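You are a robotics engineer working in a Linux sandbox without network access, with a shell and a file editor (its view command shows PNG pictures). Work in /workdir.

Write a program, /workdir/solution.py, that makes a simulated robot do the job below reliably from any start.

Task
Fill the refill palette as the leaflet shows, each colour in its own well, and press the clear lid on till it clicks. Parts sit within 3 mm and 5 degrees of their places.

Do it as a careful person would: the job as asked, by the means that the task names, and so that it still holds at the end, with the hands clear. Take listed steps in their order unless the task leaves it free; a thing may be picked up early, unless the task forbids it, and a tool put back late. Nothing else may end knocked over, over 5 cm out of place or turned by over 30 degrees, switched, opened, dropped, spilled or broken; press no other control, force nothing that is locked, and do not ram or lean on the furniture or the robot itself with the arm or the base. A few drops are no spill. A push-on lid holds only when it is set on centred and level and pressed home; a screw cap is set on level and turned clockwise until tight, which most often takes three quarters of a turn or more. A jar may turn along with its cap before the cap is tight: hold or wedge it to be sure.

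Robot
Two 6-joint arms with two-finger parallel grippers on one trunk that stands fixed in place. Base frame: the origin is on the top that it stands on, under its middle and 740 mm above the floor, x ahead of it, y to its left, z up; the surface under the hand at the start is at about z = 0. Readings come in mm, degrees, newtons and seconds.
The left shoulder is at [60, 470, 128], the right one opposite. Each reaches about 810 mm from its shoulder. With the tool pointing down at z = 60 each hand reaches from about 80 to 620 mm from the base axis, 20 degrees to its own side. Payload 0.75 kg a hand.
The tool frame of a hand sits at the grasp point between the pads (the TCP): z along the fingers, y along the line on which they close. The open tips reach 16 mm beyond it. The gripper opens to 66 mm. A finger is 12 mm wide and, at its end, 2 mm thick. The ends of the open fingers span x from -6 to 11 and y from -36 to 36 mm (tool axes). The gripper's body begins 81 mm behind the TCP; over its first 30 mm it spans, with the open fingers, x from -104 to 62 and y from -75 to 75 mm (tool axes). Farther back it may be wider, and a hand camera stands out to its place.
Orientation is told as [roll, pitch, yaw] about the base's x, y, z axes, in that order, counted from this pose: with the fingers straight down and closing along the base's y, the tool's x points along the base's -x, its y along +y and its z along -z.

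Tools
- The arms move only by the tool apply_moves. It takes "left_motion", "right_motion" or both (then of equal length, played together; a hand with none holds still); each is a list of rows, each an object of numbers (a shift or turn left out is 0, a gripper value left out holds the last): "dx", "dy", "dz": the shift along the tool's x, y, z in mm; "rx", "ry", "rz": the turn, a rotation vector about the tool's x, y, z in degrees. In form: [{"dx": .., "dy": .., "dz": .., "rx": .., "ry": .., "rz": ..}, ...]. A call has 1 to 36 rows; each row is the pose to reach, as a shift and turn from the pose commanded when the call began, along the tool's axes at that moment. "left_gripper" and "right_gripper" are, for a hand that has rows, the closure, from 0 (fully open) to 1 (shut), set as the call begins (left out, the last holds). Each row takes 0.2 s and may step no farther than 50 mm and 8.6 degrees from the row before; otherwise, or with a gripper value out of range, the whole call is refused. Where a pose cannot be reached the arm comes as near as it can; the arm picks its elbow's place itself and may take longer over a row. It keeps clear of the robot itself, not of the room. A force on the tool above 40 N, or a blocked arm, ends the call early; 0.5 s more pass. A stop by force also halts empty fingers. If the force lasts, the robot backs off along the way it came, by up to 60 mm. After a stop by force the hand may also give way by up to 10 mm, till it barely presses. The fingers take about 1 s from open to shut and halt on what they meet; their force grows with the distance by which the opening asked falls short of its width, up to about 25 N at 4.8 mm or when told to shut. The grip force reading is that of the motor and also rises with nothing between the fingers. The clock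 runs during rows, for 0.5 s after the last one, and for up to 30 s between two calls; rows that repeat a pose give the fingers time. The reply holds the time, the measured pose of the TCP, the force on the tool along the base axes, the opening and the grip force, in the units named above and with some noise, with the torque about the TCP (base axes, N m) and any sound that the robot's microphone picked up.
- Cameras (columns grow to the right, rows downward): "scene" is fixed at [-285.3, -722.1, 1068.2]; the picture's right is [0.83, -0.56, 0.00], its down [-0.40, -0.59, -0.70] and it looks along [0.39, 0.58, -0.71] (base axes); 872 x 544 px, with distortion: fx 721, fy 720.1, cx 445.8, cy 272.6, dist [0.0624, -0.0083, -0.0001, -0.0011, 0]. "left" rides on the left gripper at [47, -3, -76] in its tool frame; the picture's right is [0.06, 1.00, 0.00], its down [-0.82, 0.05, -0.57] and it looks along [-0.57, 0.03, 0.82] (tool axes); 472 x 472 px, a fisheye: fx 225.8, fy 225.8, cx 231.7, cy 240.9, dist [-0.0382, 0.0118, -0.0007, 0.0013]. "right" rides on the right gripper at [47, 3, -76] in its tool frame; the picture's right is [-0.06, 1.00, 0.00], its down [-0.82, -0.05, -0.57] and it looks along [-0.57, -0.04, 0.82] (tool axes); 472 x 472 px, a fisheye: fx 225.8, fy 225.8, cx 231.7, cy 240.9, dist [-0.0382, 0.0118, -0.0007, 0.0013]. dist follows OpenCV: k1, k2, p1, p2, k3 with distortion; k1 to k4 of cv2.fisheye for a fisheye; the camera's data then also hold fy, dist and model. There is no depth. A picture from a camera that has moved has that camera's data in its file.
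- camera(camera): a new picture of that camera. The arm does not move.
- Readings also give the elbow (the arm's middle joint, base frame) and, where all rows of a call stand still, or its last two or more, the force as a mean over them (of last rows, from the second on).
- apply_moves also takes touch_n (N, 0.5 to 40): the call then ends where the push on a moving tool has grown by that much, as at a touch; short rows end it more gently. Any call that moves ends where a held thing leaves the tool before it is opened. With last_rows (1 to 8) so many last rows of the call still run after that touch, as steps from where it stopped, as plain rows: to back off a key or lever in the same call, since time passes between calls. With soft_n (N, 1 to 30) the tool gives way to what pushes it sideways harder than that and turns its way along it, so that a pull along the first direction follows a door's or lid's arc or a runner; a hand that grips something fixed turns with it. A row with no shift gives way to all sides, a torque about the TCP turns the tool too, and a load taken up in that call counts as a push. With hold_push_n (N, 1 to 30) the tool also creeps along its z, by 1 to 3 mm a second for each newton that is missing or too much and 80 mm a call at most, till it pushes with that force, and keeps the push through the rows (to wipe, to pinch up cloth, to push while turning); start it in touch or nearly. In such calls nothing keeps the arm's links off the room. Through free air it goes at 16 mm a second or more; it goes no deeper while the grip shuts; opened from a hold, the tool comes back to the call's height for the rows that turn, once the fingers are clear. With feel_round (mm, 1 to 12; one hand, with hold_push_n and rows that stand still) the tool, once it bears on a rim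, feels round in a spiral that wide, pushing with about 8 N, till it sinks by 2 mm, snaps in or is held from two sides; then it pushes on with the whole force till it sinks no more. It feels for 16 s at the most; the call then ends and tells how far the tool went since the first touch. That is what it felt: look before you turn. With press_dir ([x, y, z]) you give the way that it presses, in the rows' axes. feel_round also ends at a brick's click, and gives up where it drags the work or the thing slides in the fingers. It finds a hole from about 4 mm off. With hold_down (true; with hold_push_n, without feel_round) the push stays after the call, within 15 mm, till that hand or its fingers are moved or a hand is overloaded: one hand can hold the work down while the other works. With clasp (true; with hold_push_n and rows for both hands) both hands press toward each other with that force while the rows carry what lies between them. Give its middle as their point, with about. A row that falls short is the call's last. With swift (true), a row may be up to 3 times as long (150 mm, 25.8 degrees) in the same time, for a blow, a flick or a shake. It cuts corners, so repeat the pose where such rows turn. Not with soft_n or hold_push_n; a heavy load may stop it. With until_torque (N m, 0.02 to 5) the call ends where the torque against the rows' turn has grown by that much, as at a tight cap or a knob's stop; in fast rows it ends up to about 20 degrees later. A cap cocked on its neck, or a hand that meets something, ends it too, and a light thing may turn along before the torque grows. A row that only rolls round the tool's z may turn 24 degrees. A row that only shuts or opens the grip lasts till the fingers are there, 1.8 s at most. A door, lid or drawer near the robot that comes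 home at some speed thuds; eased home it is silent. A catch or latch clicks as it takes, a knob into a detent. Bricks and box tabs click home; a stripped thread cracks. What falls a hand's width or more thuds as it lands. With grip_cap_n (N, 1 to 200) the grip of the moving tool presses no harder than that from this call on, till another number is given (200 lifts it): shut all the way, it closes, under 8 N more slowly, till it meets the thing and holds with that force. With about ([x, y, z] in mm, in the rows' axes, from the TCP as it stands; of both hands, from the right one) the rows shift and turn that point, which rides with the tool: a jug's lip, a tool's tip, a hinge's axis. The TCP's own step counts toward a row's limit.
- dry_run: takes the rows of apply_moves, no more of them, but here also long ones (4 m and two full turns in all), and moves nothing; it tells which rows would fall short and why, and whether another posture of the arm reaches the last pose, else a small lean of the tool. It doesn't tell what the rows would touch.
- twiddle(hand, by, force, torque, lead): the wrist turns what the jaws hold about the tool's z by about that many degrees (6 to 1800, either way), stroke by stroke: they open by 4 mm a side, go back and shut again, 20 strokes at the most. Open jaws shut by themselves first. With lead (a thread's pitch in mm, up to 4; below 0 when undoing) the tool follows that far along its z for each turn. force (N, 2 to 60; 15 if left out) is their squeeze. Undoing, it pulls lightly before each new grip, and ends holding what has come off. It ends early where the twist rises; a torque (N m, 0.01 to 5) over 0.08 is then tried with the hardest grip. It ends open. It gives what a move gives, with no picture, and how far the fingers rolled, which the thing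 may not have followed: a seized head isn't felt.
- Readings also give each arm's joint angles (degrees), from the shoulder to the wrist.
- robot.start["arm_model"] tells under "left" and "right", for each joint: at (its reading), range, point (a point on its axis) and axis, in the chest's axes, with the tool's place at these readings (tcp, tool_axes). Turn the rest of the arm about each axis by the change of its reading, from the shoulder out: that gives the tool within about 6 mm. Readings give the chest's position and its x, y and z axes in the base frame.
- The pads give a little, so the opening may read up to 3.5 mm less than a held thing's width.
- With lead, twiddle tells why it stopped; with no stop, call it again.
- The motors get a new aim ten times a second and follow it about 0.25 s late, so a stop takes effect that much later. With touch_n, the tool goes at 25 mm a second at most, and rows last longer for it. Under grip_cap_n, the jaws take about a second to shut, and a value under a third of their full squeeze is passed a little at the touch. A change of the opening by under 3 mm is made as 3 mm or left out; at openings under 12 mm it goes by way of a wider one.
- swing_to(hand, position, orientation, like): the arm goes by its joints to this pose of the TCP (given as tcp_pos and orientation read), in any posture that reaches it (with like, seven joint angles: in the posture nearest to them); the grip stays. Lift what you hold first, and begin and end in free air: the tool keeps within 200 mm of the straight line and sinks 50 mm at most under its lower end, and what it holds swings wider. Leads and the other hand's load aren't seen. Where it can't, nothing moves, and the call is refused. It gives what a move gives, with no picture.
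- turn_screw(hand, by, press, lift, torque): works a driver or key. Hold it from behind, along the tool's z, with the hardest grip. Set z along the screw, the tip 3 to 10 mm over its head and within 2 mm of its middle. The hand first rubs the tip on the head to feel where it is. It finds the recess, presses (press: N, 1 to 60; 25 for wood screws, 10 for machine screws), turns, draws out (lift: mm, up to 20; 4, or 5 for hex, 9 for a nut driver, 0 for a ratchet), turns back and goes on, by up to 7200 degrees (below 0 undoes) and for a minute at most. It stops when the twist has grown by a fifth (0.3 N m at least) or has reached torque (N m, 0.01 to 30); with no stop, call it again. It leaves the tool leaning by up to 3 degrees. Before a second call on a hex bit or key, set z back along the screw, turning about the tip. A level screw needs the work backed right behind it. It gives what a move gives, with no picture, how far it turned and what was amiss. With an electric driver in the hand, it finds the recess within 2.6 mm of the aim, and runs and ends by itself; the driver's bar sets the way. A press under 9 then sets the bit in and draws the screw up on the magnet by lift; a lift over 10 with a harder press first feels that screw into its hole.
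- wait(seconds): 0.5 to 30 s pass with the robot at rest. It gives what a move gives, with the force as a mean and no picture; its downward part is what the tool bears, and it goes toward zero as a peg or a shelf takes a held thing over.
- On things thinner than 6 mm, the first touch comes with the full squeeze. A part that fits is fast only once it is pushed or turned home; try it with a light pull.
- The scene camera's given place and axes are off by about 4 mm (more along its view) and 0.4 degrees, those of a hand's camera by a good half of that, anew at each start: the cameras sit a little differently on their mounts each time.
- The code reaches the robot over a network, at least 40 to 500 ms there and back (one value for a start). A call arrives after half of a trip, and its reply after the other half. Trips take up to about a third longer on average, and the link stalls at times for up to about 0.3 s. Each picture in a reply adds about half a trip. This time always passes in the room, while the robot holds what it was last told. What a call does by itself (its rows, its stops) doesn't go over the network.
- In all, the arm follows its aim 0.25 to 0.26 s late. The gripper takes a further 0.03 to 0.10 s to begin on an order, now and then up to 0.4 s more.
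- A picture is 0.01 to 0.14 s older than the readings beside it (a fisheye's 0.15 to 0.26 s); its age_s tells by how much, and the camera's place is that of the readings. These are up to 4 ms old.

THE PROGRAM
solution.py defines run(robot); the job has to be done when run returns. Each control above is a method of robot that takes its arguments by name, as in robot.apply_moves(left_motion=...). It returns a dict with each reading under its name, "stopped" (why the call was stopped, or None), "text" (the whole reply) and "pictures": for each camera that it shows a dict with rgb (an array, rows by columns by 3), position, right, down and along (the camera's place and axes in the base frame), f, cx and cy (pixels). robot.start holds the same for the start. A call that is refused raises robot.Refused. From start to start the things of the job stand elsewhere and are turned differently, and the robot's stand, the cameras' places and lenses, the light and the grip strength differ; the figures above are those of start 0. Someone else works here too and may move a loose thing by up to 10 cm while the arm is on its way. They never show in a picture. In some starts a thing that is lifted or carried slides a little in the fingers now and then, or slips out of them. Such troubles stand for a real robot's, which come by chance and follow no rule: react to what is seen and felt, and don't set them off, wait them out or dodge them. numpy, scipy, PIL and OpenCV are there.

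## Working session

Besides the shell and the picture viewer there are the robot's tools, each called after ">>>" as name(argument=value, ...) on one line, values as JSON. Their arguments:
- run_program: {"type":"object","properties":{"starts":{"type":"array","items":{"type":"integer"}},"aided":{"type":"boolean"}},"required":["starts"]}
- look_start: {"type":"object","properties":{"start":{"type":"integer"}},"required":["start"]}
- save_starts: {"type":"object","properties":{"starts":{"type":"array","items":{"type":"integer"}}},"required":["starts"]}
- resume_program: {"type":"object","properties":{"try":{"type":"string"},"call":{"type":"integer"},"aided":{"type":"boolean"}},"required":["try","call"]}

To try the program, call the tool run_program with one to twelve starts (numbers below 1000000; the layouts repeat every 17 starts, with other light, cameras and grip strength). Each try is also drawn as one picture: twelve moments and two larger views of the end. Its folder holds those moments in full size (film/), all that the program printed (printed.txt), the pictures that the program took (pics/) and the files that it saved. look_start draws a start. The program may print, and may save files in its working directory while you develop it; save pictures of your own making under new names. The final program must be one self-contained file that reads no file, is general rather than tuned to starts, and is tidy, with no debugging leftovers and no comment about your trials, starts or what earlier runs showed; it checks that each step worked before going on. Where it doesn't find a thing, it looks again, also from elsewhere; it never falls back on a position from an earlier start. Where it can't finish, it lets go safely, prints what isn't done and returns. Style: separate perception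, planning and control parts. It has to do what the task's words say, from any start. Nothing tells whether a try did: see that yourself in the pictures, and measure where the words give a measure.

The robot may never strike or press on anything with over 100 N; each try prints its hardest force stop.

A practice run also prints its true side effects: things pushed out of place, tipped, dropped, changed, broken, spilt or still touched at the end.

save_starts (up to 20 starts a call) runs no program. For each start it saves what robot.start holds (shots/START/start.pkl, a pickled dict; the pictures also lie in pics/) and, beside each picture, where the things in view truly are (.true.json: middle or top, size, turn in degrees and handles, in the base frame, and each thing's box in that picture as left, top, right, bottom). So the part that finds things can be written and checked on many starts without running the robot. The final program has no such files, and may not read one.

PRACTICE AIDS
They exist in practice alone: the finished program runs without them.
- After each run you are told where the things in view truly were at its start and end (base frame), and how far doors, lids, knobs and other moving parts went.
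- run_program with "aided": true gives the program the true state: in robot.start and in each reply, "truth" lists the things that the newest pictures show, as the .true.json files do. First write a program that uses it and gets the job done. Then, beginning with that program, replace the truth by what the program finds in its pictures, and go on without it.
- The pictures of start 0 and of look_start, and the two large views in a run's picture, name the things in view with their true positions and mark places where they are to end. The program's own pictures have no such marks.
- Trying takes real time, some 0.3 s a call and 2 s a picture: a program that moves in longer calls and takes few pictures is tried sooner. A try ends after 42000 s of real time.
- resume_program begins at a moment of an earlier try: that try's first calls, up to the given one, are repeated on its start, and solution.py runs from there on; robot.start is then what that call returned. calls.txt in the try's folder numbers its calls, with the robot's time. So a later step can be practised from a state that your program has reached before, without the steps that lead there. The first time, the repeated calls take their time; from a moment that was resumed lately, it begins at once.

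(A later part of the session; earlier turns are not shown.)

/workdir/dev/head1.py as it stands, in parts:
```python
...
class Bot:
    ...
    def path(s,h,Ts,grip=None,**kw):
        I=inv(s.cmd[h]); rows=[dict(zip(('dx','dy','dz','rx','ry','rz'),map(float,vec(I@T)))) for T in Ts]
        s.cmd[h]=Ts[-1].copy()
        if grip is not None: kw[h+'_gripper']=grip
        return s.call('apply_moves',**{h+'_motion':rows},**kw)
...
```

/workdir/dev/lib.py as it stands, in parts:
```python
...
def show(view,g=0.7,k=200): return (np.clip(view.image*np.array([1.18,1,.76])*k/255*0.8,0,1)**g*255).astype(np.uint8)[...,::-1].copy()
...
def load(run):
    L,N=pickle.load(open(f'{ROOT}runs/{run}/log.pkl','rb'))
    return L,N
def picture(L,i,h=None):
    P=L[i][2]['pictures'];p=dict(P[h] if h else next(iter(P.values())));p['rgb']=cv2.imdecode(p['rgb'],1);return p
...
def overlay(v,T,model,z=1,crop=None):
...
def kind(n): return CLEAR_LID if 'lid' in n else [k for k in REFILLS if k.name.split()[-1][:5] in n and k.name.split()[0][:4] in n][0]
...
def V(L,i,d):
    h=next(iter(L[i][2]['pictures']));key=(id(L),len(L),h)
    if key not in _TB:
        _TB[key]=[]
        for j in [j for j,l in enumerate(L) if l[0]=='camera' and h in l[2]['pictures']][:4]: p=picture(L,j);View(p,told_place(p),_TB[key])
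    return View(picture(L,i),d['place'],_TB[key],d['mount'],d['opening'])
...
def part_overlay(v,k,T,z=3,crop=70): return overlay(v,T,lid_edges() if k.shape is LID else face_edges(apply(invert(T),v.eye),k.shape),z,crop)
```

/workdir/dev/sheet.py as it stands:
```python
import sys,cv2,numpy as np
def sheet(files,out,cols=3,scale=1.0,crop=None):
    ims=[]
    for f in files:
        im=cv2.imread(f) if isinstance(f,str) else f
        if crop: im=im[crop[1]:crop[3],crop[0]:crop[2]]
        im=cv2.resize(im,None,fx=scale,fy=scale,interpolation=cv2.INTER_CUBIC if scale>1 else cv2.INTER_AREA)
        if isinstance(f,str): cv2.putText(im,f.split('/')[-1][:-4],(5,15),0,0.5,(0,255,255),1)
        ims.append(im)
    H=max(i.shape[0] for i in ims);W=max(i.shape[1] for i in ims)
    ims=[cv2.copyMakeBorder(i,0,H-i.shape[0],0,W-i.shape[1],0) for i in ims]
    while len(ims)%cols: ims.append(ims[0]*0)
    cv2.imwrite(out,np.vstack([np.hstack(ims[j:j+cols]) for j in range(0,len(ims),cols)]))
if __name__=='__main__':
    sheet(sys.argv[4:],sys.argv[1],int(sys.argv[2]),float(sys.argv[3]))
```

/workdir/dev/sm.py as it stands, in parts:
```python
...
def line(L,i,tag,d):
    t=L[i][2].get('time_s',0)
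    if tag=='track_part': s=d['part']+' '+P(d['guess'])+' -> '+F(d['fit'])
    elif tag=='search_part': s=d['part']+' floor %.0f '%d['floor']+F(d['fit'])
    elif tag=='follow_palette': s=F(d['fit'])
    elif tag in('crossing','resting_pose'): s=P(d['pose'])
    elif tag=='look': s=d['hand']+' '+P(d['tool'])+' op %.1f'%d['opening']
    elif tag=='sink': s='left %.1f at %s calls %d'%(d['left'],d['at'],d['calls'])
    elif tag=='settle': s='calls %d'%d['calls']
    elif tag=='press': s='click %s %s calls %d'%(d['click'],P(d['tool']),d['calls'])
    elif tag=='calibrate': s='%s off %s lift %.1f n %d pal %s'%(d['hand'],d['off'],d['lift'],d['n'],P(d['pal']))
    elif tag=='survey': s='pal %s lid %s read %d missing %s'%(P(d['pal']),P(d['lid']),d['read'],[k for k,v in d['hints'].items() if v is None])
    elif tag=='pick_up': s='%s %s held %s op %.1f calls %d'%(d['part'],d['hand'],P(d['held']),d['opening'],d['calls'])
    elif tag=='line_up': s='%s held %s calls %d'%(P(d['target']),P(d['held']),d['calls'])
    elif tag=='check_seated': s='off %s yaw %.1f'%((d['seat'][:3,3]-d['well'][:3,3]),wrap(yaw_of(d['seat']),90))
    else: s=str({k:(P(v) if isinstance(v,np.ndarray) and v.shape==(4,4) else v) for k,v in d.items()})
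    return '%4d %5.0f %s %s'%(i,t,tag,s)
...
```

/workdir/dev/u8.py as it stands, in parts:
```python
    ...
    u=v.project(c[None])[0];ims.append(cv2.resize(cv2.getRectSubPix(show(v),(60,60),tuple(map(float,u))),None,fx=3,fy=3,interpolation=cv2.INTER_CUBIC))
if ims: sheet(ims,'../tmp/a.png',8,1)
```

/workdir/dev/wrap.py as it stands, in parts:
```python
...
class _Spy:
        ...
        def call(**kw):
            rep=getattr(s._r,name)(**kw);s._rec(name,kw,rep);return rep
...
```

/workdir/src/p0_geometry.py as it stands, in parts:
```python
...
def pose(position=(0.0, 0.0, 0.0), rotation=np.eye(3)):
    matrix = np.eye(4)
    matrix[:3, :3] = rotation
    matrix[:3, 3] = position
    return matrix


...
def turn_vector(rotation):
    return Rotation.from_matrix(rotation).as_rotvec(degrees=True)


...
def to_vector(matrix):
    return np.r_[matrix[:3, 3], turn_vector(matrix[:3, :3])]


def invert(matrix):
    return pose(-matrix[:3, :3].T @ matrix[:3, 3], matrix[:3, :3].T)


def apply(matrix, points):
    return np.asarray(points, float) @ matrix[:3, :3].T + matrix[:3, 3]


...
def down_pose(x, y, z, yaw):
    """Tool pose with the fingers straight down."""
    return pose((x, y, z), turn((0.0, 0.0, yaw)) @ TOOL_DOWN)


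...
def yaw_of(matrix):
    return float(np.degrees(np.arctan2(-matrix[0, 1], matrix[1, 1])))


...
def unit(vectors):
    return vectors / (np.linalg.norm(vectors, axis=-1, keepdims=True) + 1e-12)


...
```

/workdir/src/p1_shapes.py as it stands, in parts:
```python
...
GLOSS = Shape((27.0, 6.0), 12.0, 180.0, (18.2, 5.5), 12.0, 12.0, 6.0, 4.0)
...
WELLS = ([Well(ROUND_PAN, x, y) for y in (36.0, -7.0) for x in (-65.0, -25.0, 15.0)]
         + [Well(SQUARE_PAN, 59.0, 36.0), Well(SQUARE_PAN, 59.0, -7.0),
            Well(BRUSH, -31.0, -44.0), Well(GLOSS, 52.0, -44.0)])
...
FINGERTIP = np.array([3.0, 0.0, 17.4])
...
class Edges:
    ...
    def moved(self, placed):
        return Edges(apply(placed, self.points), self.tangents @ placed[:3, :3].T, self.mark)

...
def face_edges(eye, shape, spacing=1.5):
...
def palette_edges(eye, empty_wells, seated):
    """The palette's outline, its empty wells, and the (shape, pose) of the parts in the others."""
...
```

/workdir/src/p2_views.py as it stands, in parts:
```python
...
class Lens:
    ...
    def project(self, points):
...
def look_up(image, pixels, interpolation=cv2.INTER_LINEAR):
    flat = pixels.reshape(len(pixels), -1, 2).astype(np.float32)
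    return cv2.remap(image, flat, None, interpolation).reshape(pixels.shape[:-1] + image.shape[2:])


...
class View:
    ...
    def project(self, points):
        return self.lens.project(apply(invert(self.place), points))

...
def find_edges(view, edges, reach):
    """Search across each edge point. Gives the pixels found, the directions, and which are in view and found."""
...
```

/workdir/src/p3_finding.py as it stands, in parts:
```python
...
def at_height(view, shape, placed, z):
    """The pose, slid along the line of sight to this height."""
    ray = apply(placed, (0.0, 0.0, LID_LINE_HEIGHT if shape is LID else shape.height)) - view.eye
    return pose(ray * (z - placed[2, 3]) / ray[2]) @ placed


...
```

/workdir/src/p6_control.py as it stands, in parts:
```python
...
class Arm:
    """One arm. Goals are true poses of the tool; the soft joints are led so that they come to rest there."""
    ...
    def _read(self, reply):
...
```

```bash
cd /workdir && python3 dev/sm.py 015_start1 | grep -v "crossing\|put_in" | cut -c1-150
```

```text
   5     0 survey pal (246.2 32.6 0.0 y-76.2 t0.0) lid (305.5 -211.7 8.0 y89.8 t0.0) read 10 missing []
  14     0 calibrate right off [ 0.77  0.23 -0.4  -2.06  1.8   2.9 ] lift 0.4 n 4 pal (246.8 31.2 0.0 y-76.1 t0.0)
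  24     0 calibrate left off [-0.06  0.06 -0.21  0.44  0.96 -2.11] lift 0.6 n 4 pal (248.3 31.4 0.0 y-76.7 t0.0)
  30    75 settle calls 1
  31    76 sink left -0.6 at [ 62.71 189.16   5.94] calls 1
  34    79 pick_up cream eyeshadow left held (3.9 -0.2 23.8 y-0.0 t0.2) op 24.4 calls 10
  39    91 settle calls 2
  40     0 settle calls 0
  40     0 line_up (268.4 102.9 8.6 y63.4 t0.2) held (3.9 0.1 23.8 y-0.0 t0.2) calls 6
  42    94 sink left 1.2 at [268.23 102.62  12.28] calls 2
  44    96 sink left 0.2 at [267.88 102.88   7.78] calls 2
  49     0 check_seated off [-0.32 -0.15  0.  ] yaw -39.6
  55   108 settle calls 1
  56   110 sink left -1.6 at [279.58 216.86   9.95] calls 1
  59   113 pick_up gold eyeshadow left held (3.6 -0.2 22.8 y-0.2 t0.6) op 24.4 calls 10
  65   121 settle calls 3
  67   122 settle calls 1
  67   122 line_up (277.9 63.9 8.3 y63.4 t0.3) held (3.2 0.2 22.8 y-0.2 t0.6) calls 8
  69   124 sink left 0.5 at [277.44  64.73  11.35] calls 2
  72   128 sink left 1.7 at [277.43  65.02   9.06] calls 3
  77     0 check_seated off [-0.54  0.07  0.  ] yaw -40.3
  83   142 settle calls 1
  84   143 sink left -1.1 at [289.13 361.39   9.4 ] calls 1
  87   146 pick_up brown eyeshadow left held (4.2 0.1 23.3 y-0.3 t0.7) op 24.4 calls 10
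  95   159 settle calls 5
  96     0 settle calls 0
  96     0 line_up (287.5 25.3 8.1 y3.4 t0.4) held (3.5 -0.2 23.3 y-0.3 t0.7) calls 9
  99   162 sink left 0.3 at [287.71  26.03  10.85] calls 3
 102   166 sink left 1.3 at [288.5   25.38   8.35] calls 3
 107     0 check_seated off [-0.14  0.25  0.  ] yaw -10.2
 113   180 settle calls 1
 114   181 sink left -0.6 at [ 81.1  313.02   6.27] calls 1
 117   185 pick_up teal eyeshadow left held (3.9 -0.3 23.8 y0.5 t0.1) op 24.4 calls 10
 123   195 settle calls 3
 128   200 settle calls 4
 128   200 line_up (226.8 92.5 8.3 y83.3 t0.3) held (3.6 -0.2 23.8 y0.5 t0.1) calls 11
 129   201 sink left -0.7 at [226.44  93.18  10.07] calls 1
 132   204 sink left 0.8 at [226.99  92.96   8.16] calls 3
 137     0 check_seated off [-0.02  0.04  0.  ] yaw -19.7
 143   217 settle calls 1
 144   218 sink left -2.4 at [236.53 363.57  11.73] calls 1
 147   222 pick_up purple eyeshadow left held (4.0 -0.5 22.0 y0.2 t0.4) op 24.4 calls 10
 158   246 settle calls 7
 159     0 settle calls 0
 159     0 line_up (236.5 53.9 8.0 y143.4 t0.1) held (5.1 -0.3 22.0 y0.2 t0.4) calls 12
 164   252 sink left 2.0 at [238.21  54.23  12.53] calls 5
 170   259 settle calls 2
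 172   260 settle calls 1
 173     0 settle calls 0
 173     0 line_up (236.4 54.4 8.5 y163.4 t0.3) held (5.7 -1.2 20.5 y0.2 t0.4) calls 8
 178   266 sink left 6.6 at [238.    51.56  17.56] calls 5
 191   281 settle calls 9
 196   286 settle calls 4
 196   286 line_up (235.3 55.5 8.1 y143.3 t0.2) held (3.0 0.1 23.6 y0.2 t0.4) calls 17
 197   287 sink left 0.9 at [236.19  55.21  11.47] calls 1
 200   291 sink left 1.5 at [236.9   54.69   8.57] calls 3
 205     0 check_seated off [-0.07  0.28  0.  ] yaw 39.6
 211   304 settle calls 1
 212   305 sink left -0.9 at [285.99 311.49  10.16] calls 1
 215   309 pick_up black eyeshadow left held (3.7 -0.1 23.5 y0.1 t0.1) op 24.4 calls 10
 221   318 settle calls 3
 222     0 settle calls 0
 222     0 line_up (245.7 16.3 8.2 y-116.7 t0.1) held (3.8 -0.2 23.5 y0.1 t0.1) calls 7
 223   319 sink left 1.0 at [245.16  17.11  11.66] calls 1
 227   324 sink left 1.7 at [244.86  17.03   8.84] calls 4
 232     0 check_seated off [-0.42 -0.16  0.  ] yaw -39.8
 237   339 settle calls 0
 238   340 sink left -0.8 at [341.04 245.26  10.13] calls 1
 241   344 pick_up pink blusher left held (4.1 -0.1 23.6 y-0.6 t0.9) op 30.7 calls 9
 248   356 settle calls 4
 263   372 settle calls 14
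 263   372 line_up (297.6 -16.2 8.3 y-76.8 t0.0) held (3.7 0.6 23.6 y-0.1 t0.9) calls 22
 266   376 sink left 2.8 at [298.66 -16.58  13.59] calls 3
 271   380 settle calls 1
 272     0 settle calls 0
 272     0 line_up (297.8 -16.8 8.1 y-76.8 t0.1) held (4.0 0.6 22.9 y-0.2 t0.9) calls 5
 275   384 sink left 4.1 at [300.66 -21.6   14.73] calls 3
 284   393 settle calls 5
 287   396 settle calls 2
 287   396 line_up (298.2 -17.5 8.4 y-76.8 t0.0) held (3.7 0.8 23.5 y-0.0 t0.9) calls 11
 292   402 sink left 3.0 at [299.78 -19.06  13.9 ] calls 5
 298   408 settle calls 2
 300   409 settle calls 1
 300   409 line_up (297.7 -15.3 8.2 y-76.7 t0.1) held (3.8 0.8 23.0 y-0.2 t0.9) calls 7
 302   412 sink left 0.8 at [298.2  -15.17  11.49] calls 2
 307   417 sink left 1.5 at [298.2  -15.97   8.69] calls 5
 312     0 check_seated off [0.28 0.07 0.  ] yaw -0.2
 319   432 settle calls 2
 320   433 sink left 0.6 at [345.84 324.11  11.44] calls 1
 323   437 pick_up orange blusher left held (3.7 -0.1 25.0 y0.3 t0.1) op 30.7 calls 11
 329   447 settle calls 3
 330     0 settle calls 0
 330     0 line_up (256.0 -26.5 8.1 y-76.8 t0.1) held (3.4 -0.1 25.0 y0.2 t0.1) calls 7
 333   450 sink left 3.6 at [256.79 -28.28  14.17] calls 3
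 337   453 settle calls 0
 338     0 settle calls 0
 338     0 line_up (255.9 -26.6 8.2 y-76.8 t0.1) held (3.2 -0.0 25.1 y0.1 t0.1) calls 4
 340   456 sink left 0.9 at [256.11 -26.43  11.6 ] calls 2
 344   461 sink left 1.9 at [255.49 -25.97   9.11] calls 4
 349     0 check_seated off [-0.38 -0.29  0.  ] yaw 0.2
 356   480 settle calls 1
 357   481 sink left 0.6 at [ 114.78 -162.7     6.86] calls 1
 360   485 pick_up brush right held (2.8 0.6 24.0 y-0.4 t0.3) op 10.9 calls 11
 364   493 settle calls 1
 365     0 settle calls 0
 365     0 line_up (196.2 51.8 9.9 y103.8 t0.1) held (2.6 0.0 24.0 y0.2 t0.3) calls 5
 366   494 sink left 1.1 at [195.96  52.14  11.58] calls 1
 371   500 sink left 1.2 at [196.31  53.02  10.1 ] calls 5
 376     0 check_seated off [-1.48  0.44  0.  ] yaw 0.1
 398   557 settle calls 1
 399   558 sink left -1.1 at [ 203.93 -228.06    9.84] calls 1
 402   561 pick_up lip gloss right held (3.8 0.1 22.3 y0.8 t0.5) op 10.9 calls 26
 407   570 settle calls 2
 408     0 settle calls 0
 408     0 line_up (216.4 -28.1 9.4 y-76.1 t0.1) held (3.2 -0.0 22.3 y1.0 t0.5) calls 6
 413   576 sink left 2.0 at [216.36 -28.72  11.93] calls 5
 420   583 settle calls 3
 425   588 settle calls 4
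 425   588 line_up (216.4 -28.1 9.2 y-76.2 t0.1) held (4.5 -0.6 20.8 y1.7 t0.5) calls 11
 428   592 sink left 6.0 at [217.26 -27.03  15.68] calls 3
 434   597 settle calls 2
 437   600 settle calls 2
 437   600 line_up (217.0 -29.0 9.4 y-76.1 t0.1) held (2.5 -0.1 23.3 y0.5 t0.5) calls 8
 441   604 sink left -0.4 at [215.93 -29.79   9.51] calls 4
 445   609 sink left 1.3 at [216.76 -29.87   9.74] calls 4
 450     0 check_seated off [-0.02 -0.05  0.  ] yaw 0.6
 457   629 settle calls 0
 458   630 sink left -0.7 at [ 305.09 -212.86   35.8 ] calls 1
 461   634 pick_up clear lid right held (2.5 0.1 43.9 y-89.6 t1.1) op 21.1 calls 9
 466   642 settle calls 2
 466   642 line_up (246.1 32.1 8.0 y103.9 t0.2) held (2.5 0.1 43.9 y-89.6 t1.1) calls 5
 470   646 sink left 2.1 at [246.45  32.81  11.07] calls 4
 475   652 press click True (249.1 34.0 52.7 y14.4 t2.5) calls 5
 477   655 recover {}
```

```bash
cd /workdir && cat > dev/tr.py <<'E'
"""tr.py run from to: the tool, call by call, in the calibrated frame."""
import sys;sys.path.insert(0,'/workdir/dev')
from lib import *
from sm import P,line
class R: pass
def arms(L,N):
    r=R();r.start=dict(L[0][2]);r.start['pictures']={h:picture(L,0,h) for h in ('left','right')}
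    A={h:Arm(r,h) for h in ('left','right')}
    for i,t,d in N:
        if t=='calibrate': A[d['hand']].calibration.offsets=d['off'];A[d['hand']].calibration.lift=d['lift']
    return A
if __name__=='__main__':
    L,N=load(sys.argv[1]);A=arms(L,N)
    for rg in sys.argv[2:]:
        lo,hi=map(int,rg.split('-'));last=None
        held=([d['held'] for i,t,d in N if t in('pick_up','line_up') and i<=hi and i<=lo+3] or [pose(FINGERTIP)])[-1]
        for i in range(lo,hi+1):
            name,kw,rep=L[i]
            if name=='camera': print(i,'cam');continue
            h='left' if 'left_motion' in kw or kw.get('hand')=='left' else 'right';a=A[h];a._read(rep)
            T=a.tool;tv=turn_vector(T[:3,:3]@down_pose(0,0,0,yaw_of(T))[:3,:3].T)
            print(i,'pt',apply(T,held[:3,3]),'yaw %.1f'%yaw_of(T),'lean',tv[:2].round(1),'dq',(a.joints-last if last is not None else a.joints).round(2),'F',rep[h+'_force'],rep['stopped'] or '',len(kw.get(h+'_motion',[])),rep.get('heard') or '')
            last=a.joints
        print()
E
python3 dev/tr.py 015_start0 252-272 156-163 | cut -c1-200; python3 dev/tr.py 015_start1 248-275 | cut -c1-200
```

```text
252 pt [357.98 -19.34  36.17] yaw -95.4 lean [-0.1  0.1] dq [ 59.79  52.82  37.83  -2.95  90.03 -40.6 ] F [1.7, -3.8, 1.2]  20 
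253 cam
254 pt [359.77 -17.8   18.67] yaw -96.8 lean [0.1 0.2] dq [-0.23  0.62  2.16 -0.   -2.44 -1.59] F [-0.7, 1.6, -1.2]  4 
255 pt [360.18 -19.14  17.07] yaw -96.8 lean [-0.6 -0.2] dq [ 0.05 -0.69  1.62 -0.05 -1.78  0.02] F [1.7, -4.5, -0.4]  3 
256 cam
257 pt [360.05 -20.28  18.95] yaw -95.4 lean [-0.4 -0.3] dq [ 0.12  0.44 -1.2  -0.13  0.85  1.58] F [-2.1, 3.0, -0.9]  3 
258 pt [360.2  -20.84  15.96] yaw -95.5 lean [-0.3 -0.1] dq [-0.02  0.58 -0.55  0.09  0.17 -0.12] F [-1.4, 1.5, 0.7]  3 
259 pt [360.3  -20.94  15.96] yaw -95.5 lean [-0.3 -0.1] dq [-0.    0.05 -0.1   0.    0.05 -0.01] F [-2.7, 6.0, -0.3]  3 
260 pt [360.55 -21.98  15.76] yaw -95.5 lean [-0.4 -0.2] dq [ 0.04  0.19 -0.33 -0.01 -0.    0.03] F [1.8, -3.6, 2.8]  3 
261 cam
262 pt [358.73 -17.31  34.54] yaw -95.1 lean [0.2 0.1] dq [-0.08 -1.25 -1.18 -0.01  3.09  0.27] F [-1.7, 1.9, -1.4]  6 
263 cam
264 pt [358.27 -15.2   21.86] yaw -96.0 lean [0.2 0.3] dq [-0.12 -0.47  3.32  0.13 -2.77 -0.97] F [-1.7, 3.6, -0.6]  4 
265 pt [358.2  -17.8   20.39] yaw -96.1 lean [-0.4  0.1] dq [ 0.1   0.01  0.25  0.1  -0.84 -0.08] F [-1.8, 4.4, -2.5]  3 
266 pt [359.95 -17.44  21.09] yaw -96.0 lean [-0.5 -0. ] dq [-0.16 -0.   -0.13 -0.01 -0.01 -0.07] F [2.0, -2.3, 0.5]  3 
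267 pt [359.45 -17.4   20.38] yaw -96.1 lean [-0.4 -0. ] dq [ 0.07  0.01  0.11 -0.07 -0.05 -0.03] F [0.8, -0.6, 0.1]  3 
268 cam
269 pt [359.98 -18.35  21.15] yaw -96.3 lean [-0.6 -0.3] dq [ 0.07 -0.03 -0.1  -0.16 -0.16 -0.13] F [-1.4, 3.1, -1.4]  3 
270 pt [358.87 -17.43  10.14] yaw -96.3 lean [0.2 0.1] dq [ 0.05  1.15 -0.09 -0.02 -0.13  0.09] F [4.3, -7.2, 2.2]  3 
271 pt [358.77 -17.13  10.04] yaw -96.3 lean [0.2 0.1] dq [-0.01 -0.11  0.23 -0.   -0.12  0.  ] F [0.1, -1.4, 0.9]  3 
272 pt [359.21 -17.68  13.54] yaw -96.3 lean [0.1 0.1] dq [-0.01 -0.06 -0.56 -0.01  0.48 -0.04] F [-0.7, 1.6, 1.0]  3 

156 pt [276.61 -11.93  19.  ] yaw -166.2 lean [-0.9  0. ] dq [  67.11   39.4    66.35   -2.71   74.2  -104.1 ] F [1.9, -4.9, 0.3]  3 
157 pt [276.04 -11.56  19.09] yaw -166.1 lean [-0.7  0.2] dq [ 0.02  0.06 -0.13  0.05  0.29  0.1 ] F [0.0, 2.8, 0.1]  3 
158 pt [276.65 -10.94  13.96] yaw -166.0 lean [-0.1  0.4] dq [-0.07  0.77 -0.38 -0.06  0.22 -0.04] F [-0.9, 1.1, 3.7]  3 
159 pt [277.18 -11.33  15.64] yaw -166.1 lean [-0.1  0.3] dq [ 0.   -0.   -0.33 -0.1   0.31  0.02] F [-2.1, 4.8, -0.3]  3 
160 pt [277.47 -11.89  15.14] yaw -166.1 lean [-0.   0.3] dq [ 0.    0.26 -0.37 -0.02  0.21  0.01] F [-1.6, 3.6, 1.9]  3 
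161 pt [277.65 -11.96  15.93] yaw -166.1 lean [0.1 0.3] dq [-0.01  0.06 -0.27 -0.02  0.31 -0.01] F [-2.4, 5.7, -0.3]  3 
162 pt [277.65 -11.58  15.3 ] yaw -166.0 lean [0.6 0.5] dq [-0.01  0.41 -0.62 -0.02  0.73  0.08] F [-0.5, 1.7, 4.4]  3 
163 pt [277.63 -11.45  15.29] yaw -166.1 lean [0.7 0.5] dq [ 0.01  0.05 -0.09 -0.03  0.13 -0.09] F [-0.1, 2.2, -0.1]  3 

248 pt [298.27 -17.64  20.94] yaw -77.2 lean [-1.6 -0. ] dq [ 63.81  42.87  59.44   0.26  75.45 -11.49] F [-0.8, 0.4, -0.9]  3 
249 cam
250 pt [296.86 -17.69  21.05] yaw -77.2 lean [-1.5 -0. ] dq [ 0.15 -0.05  0.07 -0.03  0.08  0.15] F [1.4, -4.6, 0.3]  3 
251 pt [298.17 -16.36  18.4 ] yaw -77.1 lean [-1.2  0.2] dq [-0.2   0.38 -0.19  0.02  0.22 -0.1 ] F [0.1, -0.7, 0.6]  3 
252 pt [296.38 -17.34  19.1 ] yaw -77.3 lean [-1.2  0.2] dq [ 0.22 -0.01 -0.12 -0.    0.13  0.02] F [-0.5, 0.2, -1.3]  3 
253 pt [296.96 -18.15  19.26] yaw -77.3 lean [-1.4  0. ] dq [-0.   -0.07  0.1  -0.04 -0.34  0.01] F [2.1, -3.8, -0.1]  3 
254 pt [297.81 -15.85  17.59] yaw -76.9 lean [-1.1  0.1] dq [-0.16 -0.05  0.41 -0.07 -0.07  0.15] F [-1.1, 2.5, -1.7]  3 
255 pt [297.11 -17.67  18.56] yaw -77.1 lean [-1.5  0.1] dq [ 0.09  0.01 -0.21  0.16 -0.08 -0.05] F [-0.1, 0.0, -1.7]  3 
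256 pt [297.62 -16.27  19.9 ] yaw -77.1 lean [-1.2  0.3] dq [-0.13 -0.03 -0.21  0.04  0.55 -0.14] F [-2.0, 4.3, -1.9]  3 
257 pt [296.64 -17.5   20.79] yaw -77.1 lean [-1.3  0.3] dq [ 0.14  0.03 -0.22  0.02  0.1   0.14] F [-1.1, 2.6, -1.4]  3 
258 pt [298.71 -17.81  20.55] yaw -77.1 lean [-1.6  0.1] dq [-0.17  0.    0.04 -0.03 -0.36 -0.16] F [0.3, -1.1, -1.7]  3 
259 pt [296.27 -16.08  17.7 ] yaw -77.3 lean [-1.  0.] dq [ 0.27 -0.06  0.67 -0.3  -0.16  0.04] F [-1.8, 3.1, -1.4]  3 
260 pt [297.41 -17.98  19.25] yaw -77.2 lean [-1.5 -0.1] dq [-0.06 -0.01 -0.28  0.1  -0.2   0.02] F [1.7, -4.7, 0.3]  3 
261 pt [297.89 -16.12  19.49] yaw -77.1 lean [-1.3  0.4] dq [-0.27 -0.02 -0.02  0.35  0.41 -0.16] F [-0.4, 1.0, -1.7]  3 
262 pt [298.86 -17.1   19.25] yaw -77.3 lean [-1.5 -0. ] dq [ 0.05 -0.    0.05 -0.24 -0.4  -0.09] F [1.0, -1.2, -2.0]  3 
263 pt [297.37 -17.89  19.35] yaw -77.4 lean [-1.5 -0. ] dq [ 0.18  0.01 -0.04 -0.    0.03  0.08] F [0.4, -1.0, -2.3]  3 
264 pt [297.18 -16.02  12.56] yaw -77.3 lean [-0.6  0.4] dq [-0.07  0.92 -0.37 -0.    0.47  0.03] F [-0.7, 3.5, 1.8]  3 
265 pt [297.46 -16.42  13.56] yaw -77.1 lean [-0.6  0.4] dq [-0.01  0.06 -0.31 -0.    0.25  0.19] F [-2.7, 4.2, -0.9]  3 
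266 pt [297.83 -16.3   13.6 ] yaw -77.1 lean [-0.3  0.5] dq [-0.02  0.3  -0.56 -0.06  0.55 -0.  ] F [-2.1, 4.3, -1.0]  3 
267 cam
268 pt [298.13 -18.58  36.82] yaw -77.1 lean [-1.1  0.2] dq [ 0.05 -1.37 -1.98  0.06  2.55  0.05] F [2.4, -5.3, 0.2]  4 
269 cam
270 pt [296.92 -17.31  21.31] yaw -77.2 lean [-1.1  0.3] dq [ 0.02  0.32  2.42  0.11 -2.72 -0.12] F [0.4, 0.2, -1.1]  4 
271 pt [297.97 -18.62  20.56] yaw -77.2 lean [-1.6  0.2] dq [-0.08 -0.03  0.2   0.11 -0.66 -0.11] F [0.4, -0.7, -0.9]  3 
272 cam
273 pt [297.88 -18.33  13.81] yaw -77.2 lean [-1.1  0.4] dq [-0.    0.79 -0.14 -0.   -0.14 -0.01] F [0.6, -0.4, 0.0]  3 
274 pt [298.46 -19.74  13.73] yaw -77.2 lean [-0.9  0.5] dq [ 0.03  0.58 -1.06 -0.04  0.68  0.04] F [0.2, 0.2, 0.5]  3 
275 pt [299.96 -21.68  14.02] yaw -77.2 lean [-1.   0.4] dq [-0.06  0.5  -0.99  0.02  0.39 -0.06] F [0.4, -2.6, 2.7]  3 
```

```bash
cd /workdir && cat > dev/ov.py <<'E'
"""ov.py run call...: the part fits of these pictures, drawn."""
import sys;sys.path.insert(0,'/workdir/dev')
from lib import *
L,N=load(sys.argv[1]);ims=[]
opt=dict(a[1:].split('=') for a in sys.argv[2:] if a[0]=='-');z=int(opt.get('z',3));crop=int(opt.get('c',75))
for c in [int(a) for a in sys.argv[2:] if a[0]!='-']:
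    d=[d for i,t,d in N if i==c and t=='look'][0];v=V(L,c,d)
    tp=[d for i,t,d in N if i==c and t=='track_part'];fp=[d for i,t,d in N if i==c and t=='follow_palette' and d['fit']]
    if 'pal' in opt and fp:
        T=fp[-1]['fit']['pose'];im=overlay(v,T,palette_edges(apply(invert(T),v.eye),WELLS,[]),z,None)
    elif tp and 'raw' not in opt:
        good=[d for d in tp if d['fit']];d=good[0] if good else tp[0]
        im=part_overlay(v,kind(d['part']),d['fit']['pose'] if d['fit'] else d['guess'],z,crop)
    else: im=cv2.resize(show(v),None,fx=z,fy=z,interpolation=cv2.INTER_CUBIC)
    cv2.putText(im,str(c),(5,20),0,.6,(0,255,255),2);ims.append(im)
n=int(opt.get('n',3));h=max(i.shape[0] for i in ims);w=max(i.shape[1] for i in ims)
ims=[cv2.copyMakeBorder(i,0,h-i.shape[0],0,w-i.shape[1],0) for i in ims];ims+=[np.zeros_like(ims[0])]*(-len(ims)%n)
cv2.imwrite('/tmp/a.png',np.vstack([np.hstack(ims[i:i+n]) for i in range(0,len(ims),n)]))
E
python3 dev/ov.py 015_start0 373 375 418 420 547 549 342 349 390 -z=3 -c=80
```

```text
(no output)
```

View /tmp/a.png

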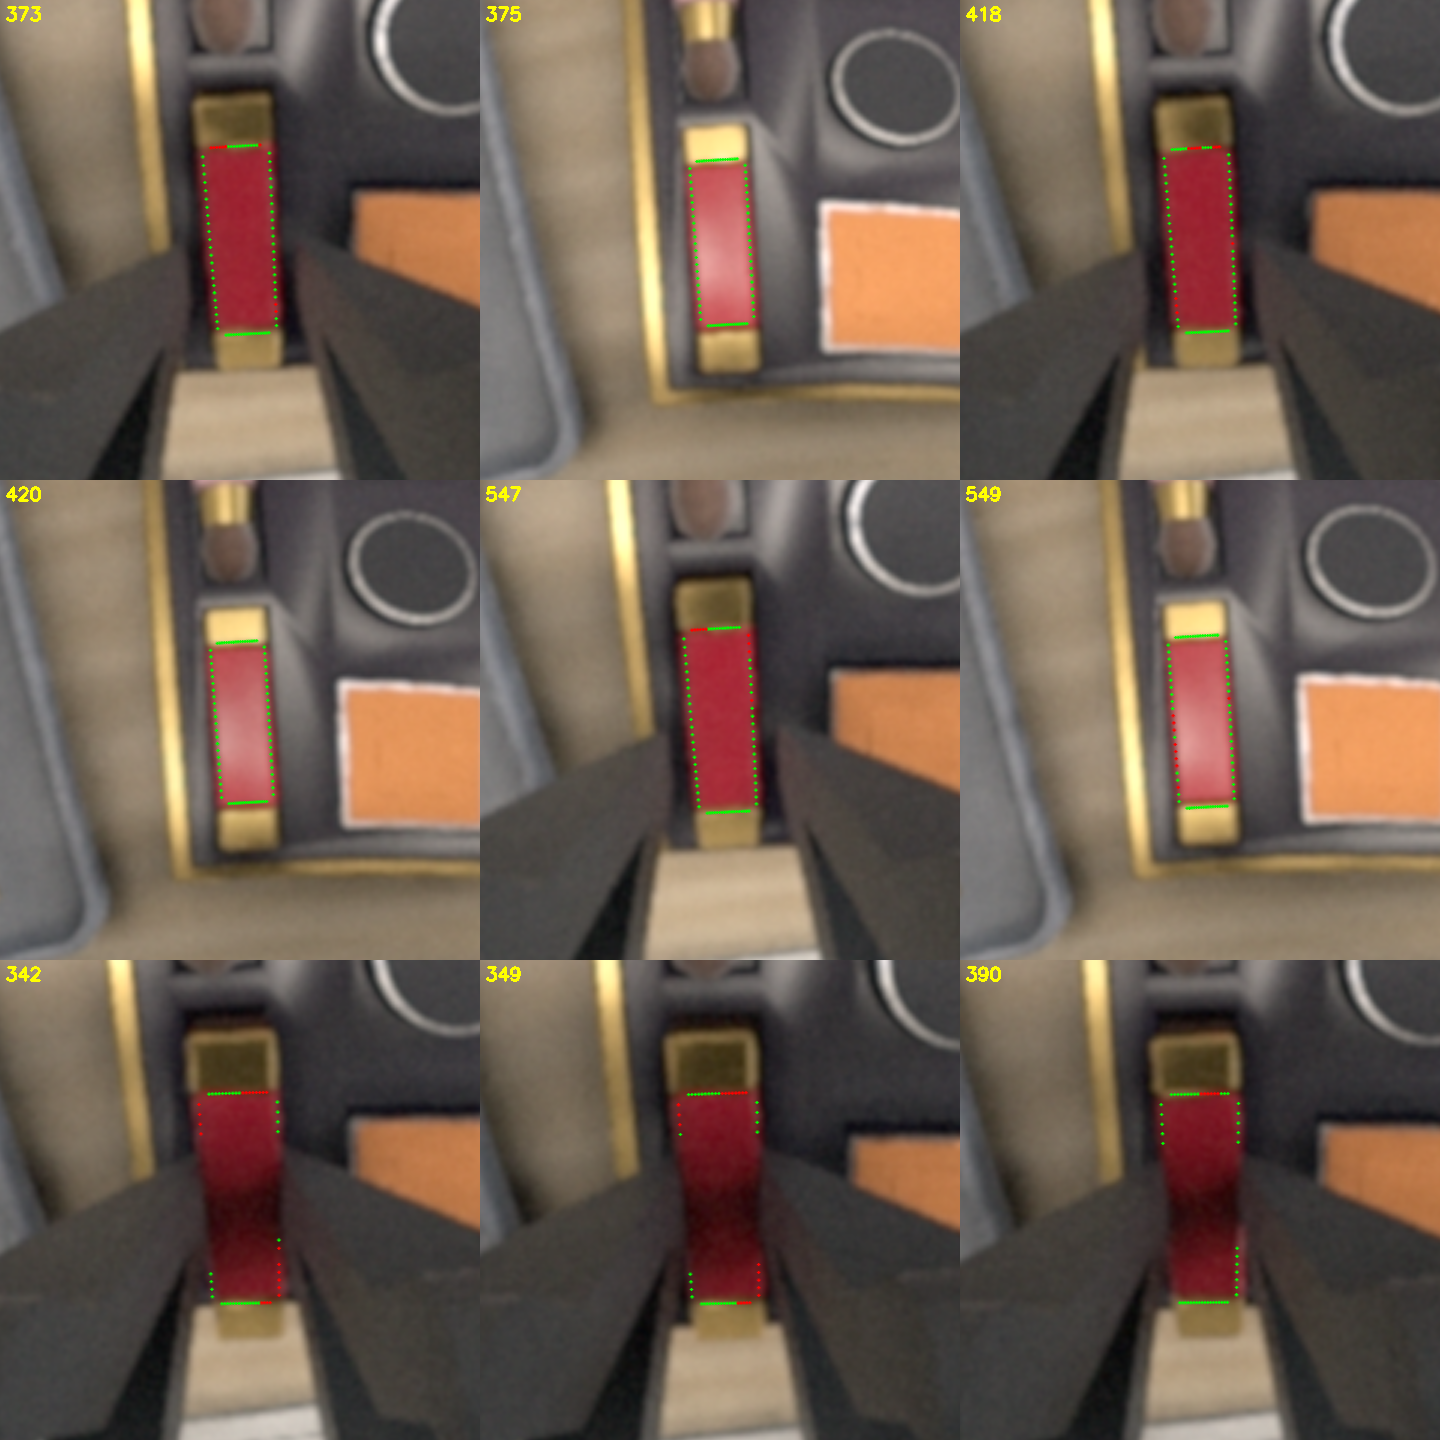

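```bash
cd /workdir && cat > /tmp/a.py <<'E'
import sys;sys.path.insert(0,'/workdir/dev')
from lib import *
L,N=load('015_start0');ims=[]
for c in (324,375,380,420,425,549,551):
    try: d=[d for i,t,d in N if i==c and t=='look'][0]
    except: continue
    v=V(L,c,d);f=[d for i,t,d in N if i==c and t=='track_part' and d['fit'] and 'gloss' in d['part']][0]['fit']
    p=v.project(apply(f['pose'],(0,0,12.))).astype(int);im=picture(L,c)['rgb'][...,::-1]
    im=cv2.copyMakeBorder(im,70,70,70,70,0)[p[1]+10:p[1]+130,p[0]+50:p[0]+90]
    im=cv2.resize(im,None,fx=6,fy=6,interpolation=cv2.INTER_NEAREST);im=np.clip(im*1.5,0,255).astype(np.uint8);cv2.putText(im,str(c),(5,20),0,.6,(0,255,255),2);ims.append(im)
cv2.imwrite('/tmp/a.png',np.hstack(ims))
E
python3 /tmp/a.py
```

```text
(no output)
```

View /tmp/a.png

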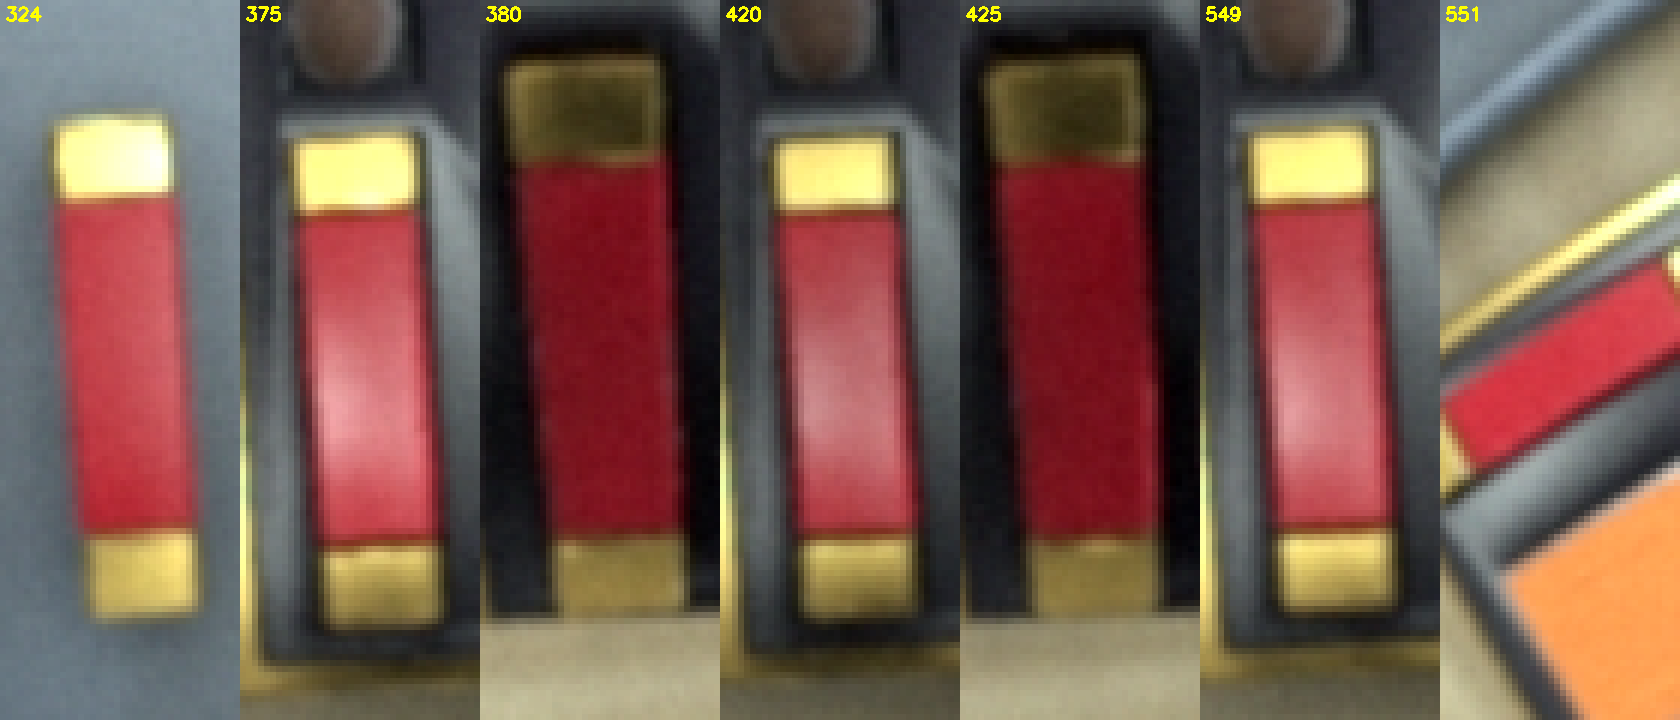

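```bash
cd /workdir && cat > /tmp/a.py <<'E'
import sys;sys.path.insert(0,'/workdir/dev')
from lib import *
L,N=load('015_start0')
np.set_printoptions(linewidth=250)
for c in (373,375,420,547,549):
    d=[d for i,t,d in N if i==c and t=='look'][0]
    v=V(L,c,d);f=[d for i,t,d in N if i==c and t=='track_part' and d['fit'] and 'gloss' in d['part']][0]['fit']
    T=at_height(v,GLOSS,f['pose'],10.);im=picture(L,c)['rgb'].astype(np.float32)
    E=face_edges(apply(invert(T),v.eye),GLOSS)
    print(c,to_vector(T),'fit z',f['pose'][2,3])
    for e in E[:2]:
        e=e.moved(T);px=v.project(e.points);out=np.cross(e.tangents[0],(0,0,1.))
        dirn=unit(v.project(e.points+.1*out)-px)
        prof=look_up(im,px[:,None]+dirn[:,None]*np.arange(-5,5.1,1)[None,:,None]).mean(0)
        fo,a,iv,g=find_edges(v,e,2);print('  found',np.sum((fo-px)*dirn,1)[g].round(1)[::3])
        for ch in range(3): print('    ',prof[:,ch].astype(int))
E
python3 /tmp/a.py
```

```text
373 [346.91 -45.44  10.     0.01   0.16  -5.63] fit z 12.61376136797017
  found [ 1.2  1.2  0.7  0.5 -0.6 -0.6]
     [87 86 84 80 75 71 69 64 55 49 47]
     [13 14 15 17 21 31 43 47 45 42 41]
     [21 22 21 20 20 21 25 25 21 19 19]
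  found [0.2 0.4 0.5 0.5 0.8 0.9]
     [86 84 80 75 73 79 87 90 89 89 91]
     [14 14 17 23 36 54 71 77 77 77 79]
     [21 21 20 21 24 32 40 41 39 38 40]
375 [345.46 -45.58  10.     0.     0.    -5.72] fit z 7.747004011548028
  found [-0.4 -0.7 -0.6 -0.5 -0.3 -0.1]
     [128 124 112 109 140 180 199 202 203 203 202]
     [ 44  42  41  58 110 163 186 188 187 186 185]
     [ 49  44  35  37  69 104 113 109 106 104 103]
  found [-0.6 -0.5 -0.5 -0.5 -0.3 -0.3]
     [135 135 134 132 123 104  90 107 136 146 139]
     [ 52  50  48  47  43  36  42  77 116 129 123]
     [57 55 53 52 46 32 25 43 67 73 67]
420 [345.64 -45.45  10.    -0.01  -0.    -6.14] fit z 7.797362485093986
  found [-0.7 -0.5 -0.4 -0.4 -0.3 -0.3]
     [114 109  96  93 118 154 174 180 180 179 178]
     [ 40  38  35  50  94 141 164 169 168 166 165]
     [44 40 30 30 57 87 98 97 95 93 92]
  found [-0.4 -0.3 -0.2 -0.1 -0.7 -0.5]
     [122 120 120 118 111  96  84  96 123 136 133]
     [ 49  47  45  43  40  35  39  68 105 122 119]
     [53 51 49 48 43 32 24 37 60 69 64]
547 [346.31 -46.2   10.    -0.03   0.15  -6.55] fit z 12.297314756648353
  found [ 0.7  1.   0.7  0.6 -1.  -0.7]
     [98 97 96 92 86 80 73 63 54 52 51]
     [15 16 18 20 26 36 45 47 45 45 44]
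     [23 24 25 24 23 26 27 24 21 21 21]
  found [0.6 0.7 0.6 0.4 0.1 0.1]
     [95 94 91 86 84 87 92 94 92 91 93]
     [16 17 19 26 39 58 73 80 79 79 81]
     [24 24 23 23 26 34 41 42 40 40 41]
549 [346.18 -45.83  10.     0.01  -0.    -7.11] fit z 15.884741666733412
  found [1.5 1.4 1.2 1.3 1.4 1.3]
     [123 122 121 114 102 109 140 172 188 190 190]
     [ 43  42  41  40  41  68 116 156 173 175 174]
     [ 48  47  46  40  32  41  70  94 101  99  96]
  found [1.2 1.3 1.4 1.5 1.5 1.6]
     [130 129 124 110  92  98 130 158 164 158 150]
     [ 54  51  48  41  37  61 107 141 149 142 134]
     [58 55 51 40 25 32 60 82 84 77 72]
```

```bash
cd /workdir && python3 dev/sm.py 015_start1 | grep -B1 check_seated | grep crossing; python3 dev/sm.py 015_start0 241 277 -v | grep "track_part\|follow" | cut -c1-170; python3 dev/ov.py 015_start0 245 250 253 256 275 277 -z=4 -c=60
```

```text
  49     0 crossing (-65.3 35.9 5.9 y140.4 t0.2)
  77     0 crossing (-25.5 36.1 9.2 y139.7 t0.3)
 107     0 crossing (14.9 36.3 8.0 y79.8 t0.4)
 137     0 crossing (-65.0 -7.0 8.6 y160.3 t0.2)
 205     0 crossing (-25.1 -6.7 7.1 y-140.4 t0.1)
 232     0 crossing (14.6 -7.2 7.4 y-39.8 t0.1)
 312     0 crossing (59.3 36.1 5.1 y-0.2 t0.0)
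 349     0 crossing (58.6 -7.3 7.2 y0.2 t0.1)
 376     0 crossing (-32.5 -43.6 9.8 y-179.9 t0.2)
 450     0 crossing (52.0 -44.1 12.0 y0.6 t0.3)
 241     0 follow_palette (300.8 -5.5 -0.5 y-5.8 t0.1) n200 s0.84
 241     0 track_part pink blusher (363.7 24.7 7.4 y-6.0 t0.0) -> (363.2 24.5 7.8 y-6.0 t0.0) n76 s1.00
 243     0 track_part orange blusher (343.6 323.3 4.0 y-0.0 t0.0) -> (343.7 322.7 6.3 y-4.4 t0.0) n67 s0.88
 243     0 track_part blue eyeshadow (284.2 260.2 4.0 y-0.0 t0.0) -> (284.9 258.6 2.6 y0.0 t0.0) n22 s1.00
 245     0 track_part orange blusher (343.7 322.7 4.0 y-94.4 t0.0) -> (344.5 323.5 4.2 y-94.7 t0.0) n72 s0.95
 250     0 track_part orange blusher (344.2 323.0 3.3 y-94.8 t0.1) -> (344.1 323.6 4.6 y-94.9 t0.4) n38 s0.73
 253     0 track_part orange blusher (358.0 -19.3 36.2 y-95.7 t0.2) -> (358.0 -19.9 33.8 y-94.3 t1.1) n46 s0.85
 253     0 follow_palette (301.5 -4.9 -0.2 y-5.8 t0.1) n224 s0.72
 256     0 track_part orange blusher (360.3 -18.4 17.1 y-95.7 t0.7) -> (360.5 -18.9 15.9 y-97.4 t1.0) n45 s0.83
 256     0 follow_palette (301.3 -5.2 -0.3 y-5.9 t0.1) n189 s0.71
 261     0 track_part orange blusher (360.8 -21.1 15.8 y-96.0 t0.5) -> (360.7 -21.5 15.1 y-96.1 t1.1) n37 s0.71
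 261     0 follow_palette (301.0 -5.1 -0.4 y-5.9 t0.1) n187 s0.70
 263     0 track_part orange blusher (358.9 -17.6 32.4 y-95.8 t0.2) -> (358.7 -17.6 33.2 y-94.7 t0.9) n49 s0.94
 263     0 follow_palette (300.5 -4.6 0.4 y-5.8 t0.2) n229 s0.74
 268     0 track_part orange blusher (359.4 -18.2 18.3 y-95.7 t0.5) -> (359.4 -17.5 19.2 y-95.8 t0.7) n46 s0.87
 268     0 follow_palette (300.9 -5.0 -0.1 y-5.9 t0.1) n202 s0.73
 275     0 follow_palette (301.1 -5.0 -0.9 y-5.8 t0.1) n223 s0.72
 275     0 track_part orange blusher (359.2 -18.3 11.4 y-96.0 t0.0) -> (358.8 -17.1 10.5 y-96.1 t0.2) n68 s0.89
 277     0 follow_palette (301.4 -4.6 -1.1 y-5.9 t0.1) n256 s0.67
 277     0 track_part orange blusher (359.2 -18.3 11.4 y-96.0 t0.0) -> (359.5 -17.8 6.9 y-95.9 t0.0) n76 s1.00
```

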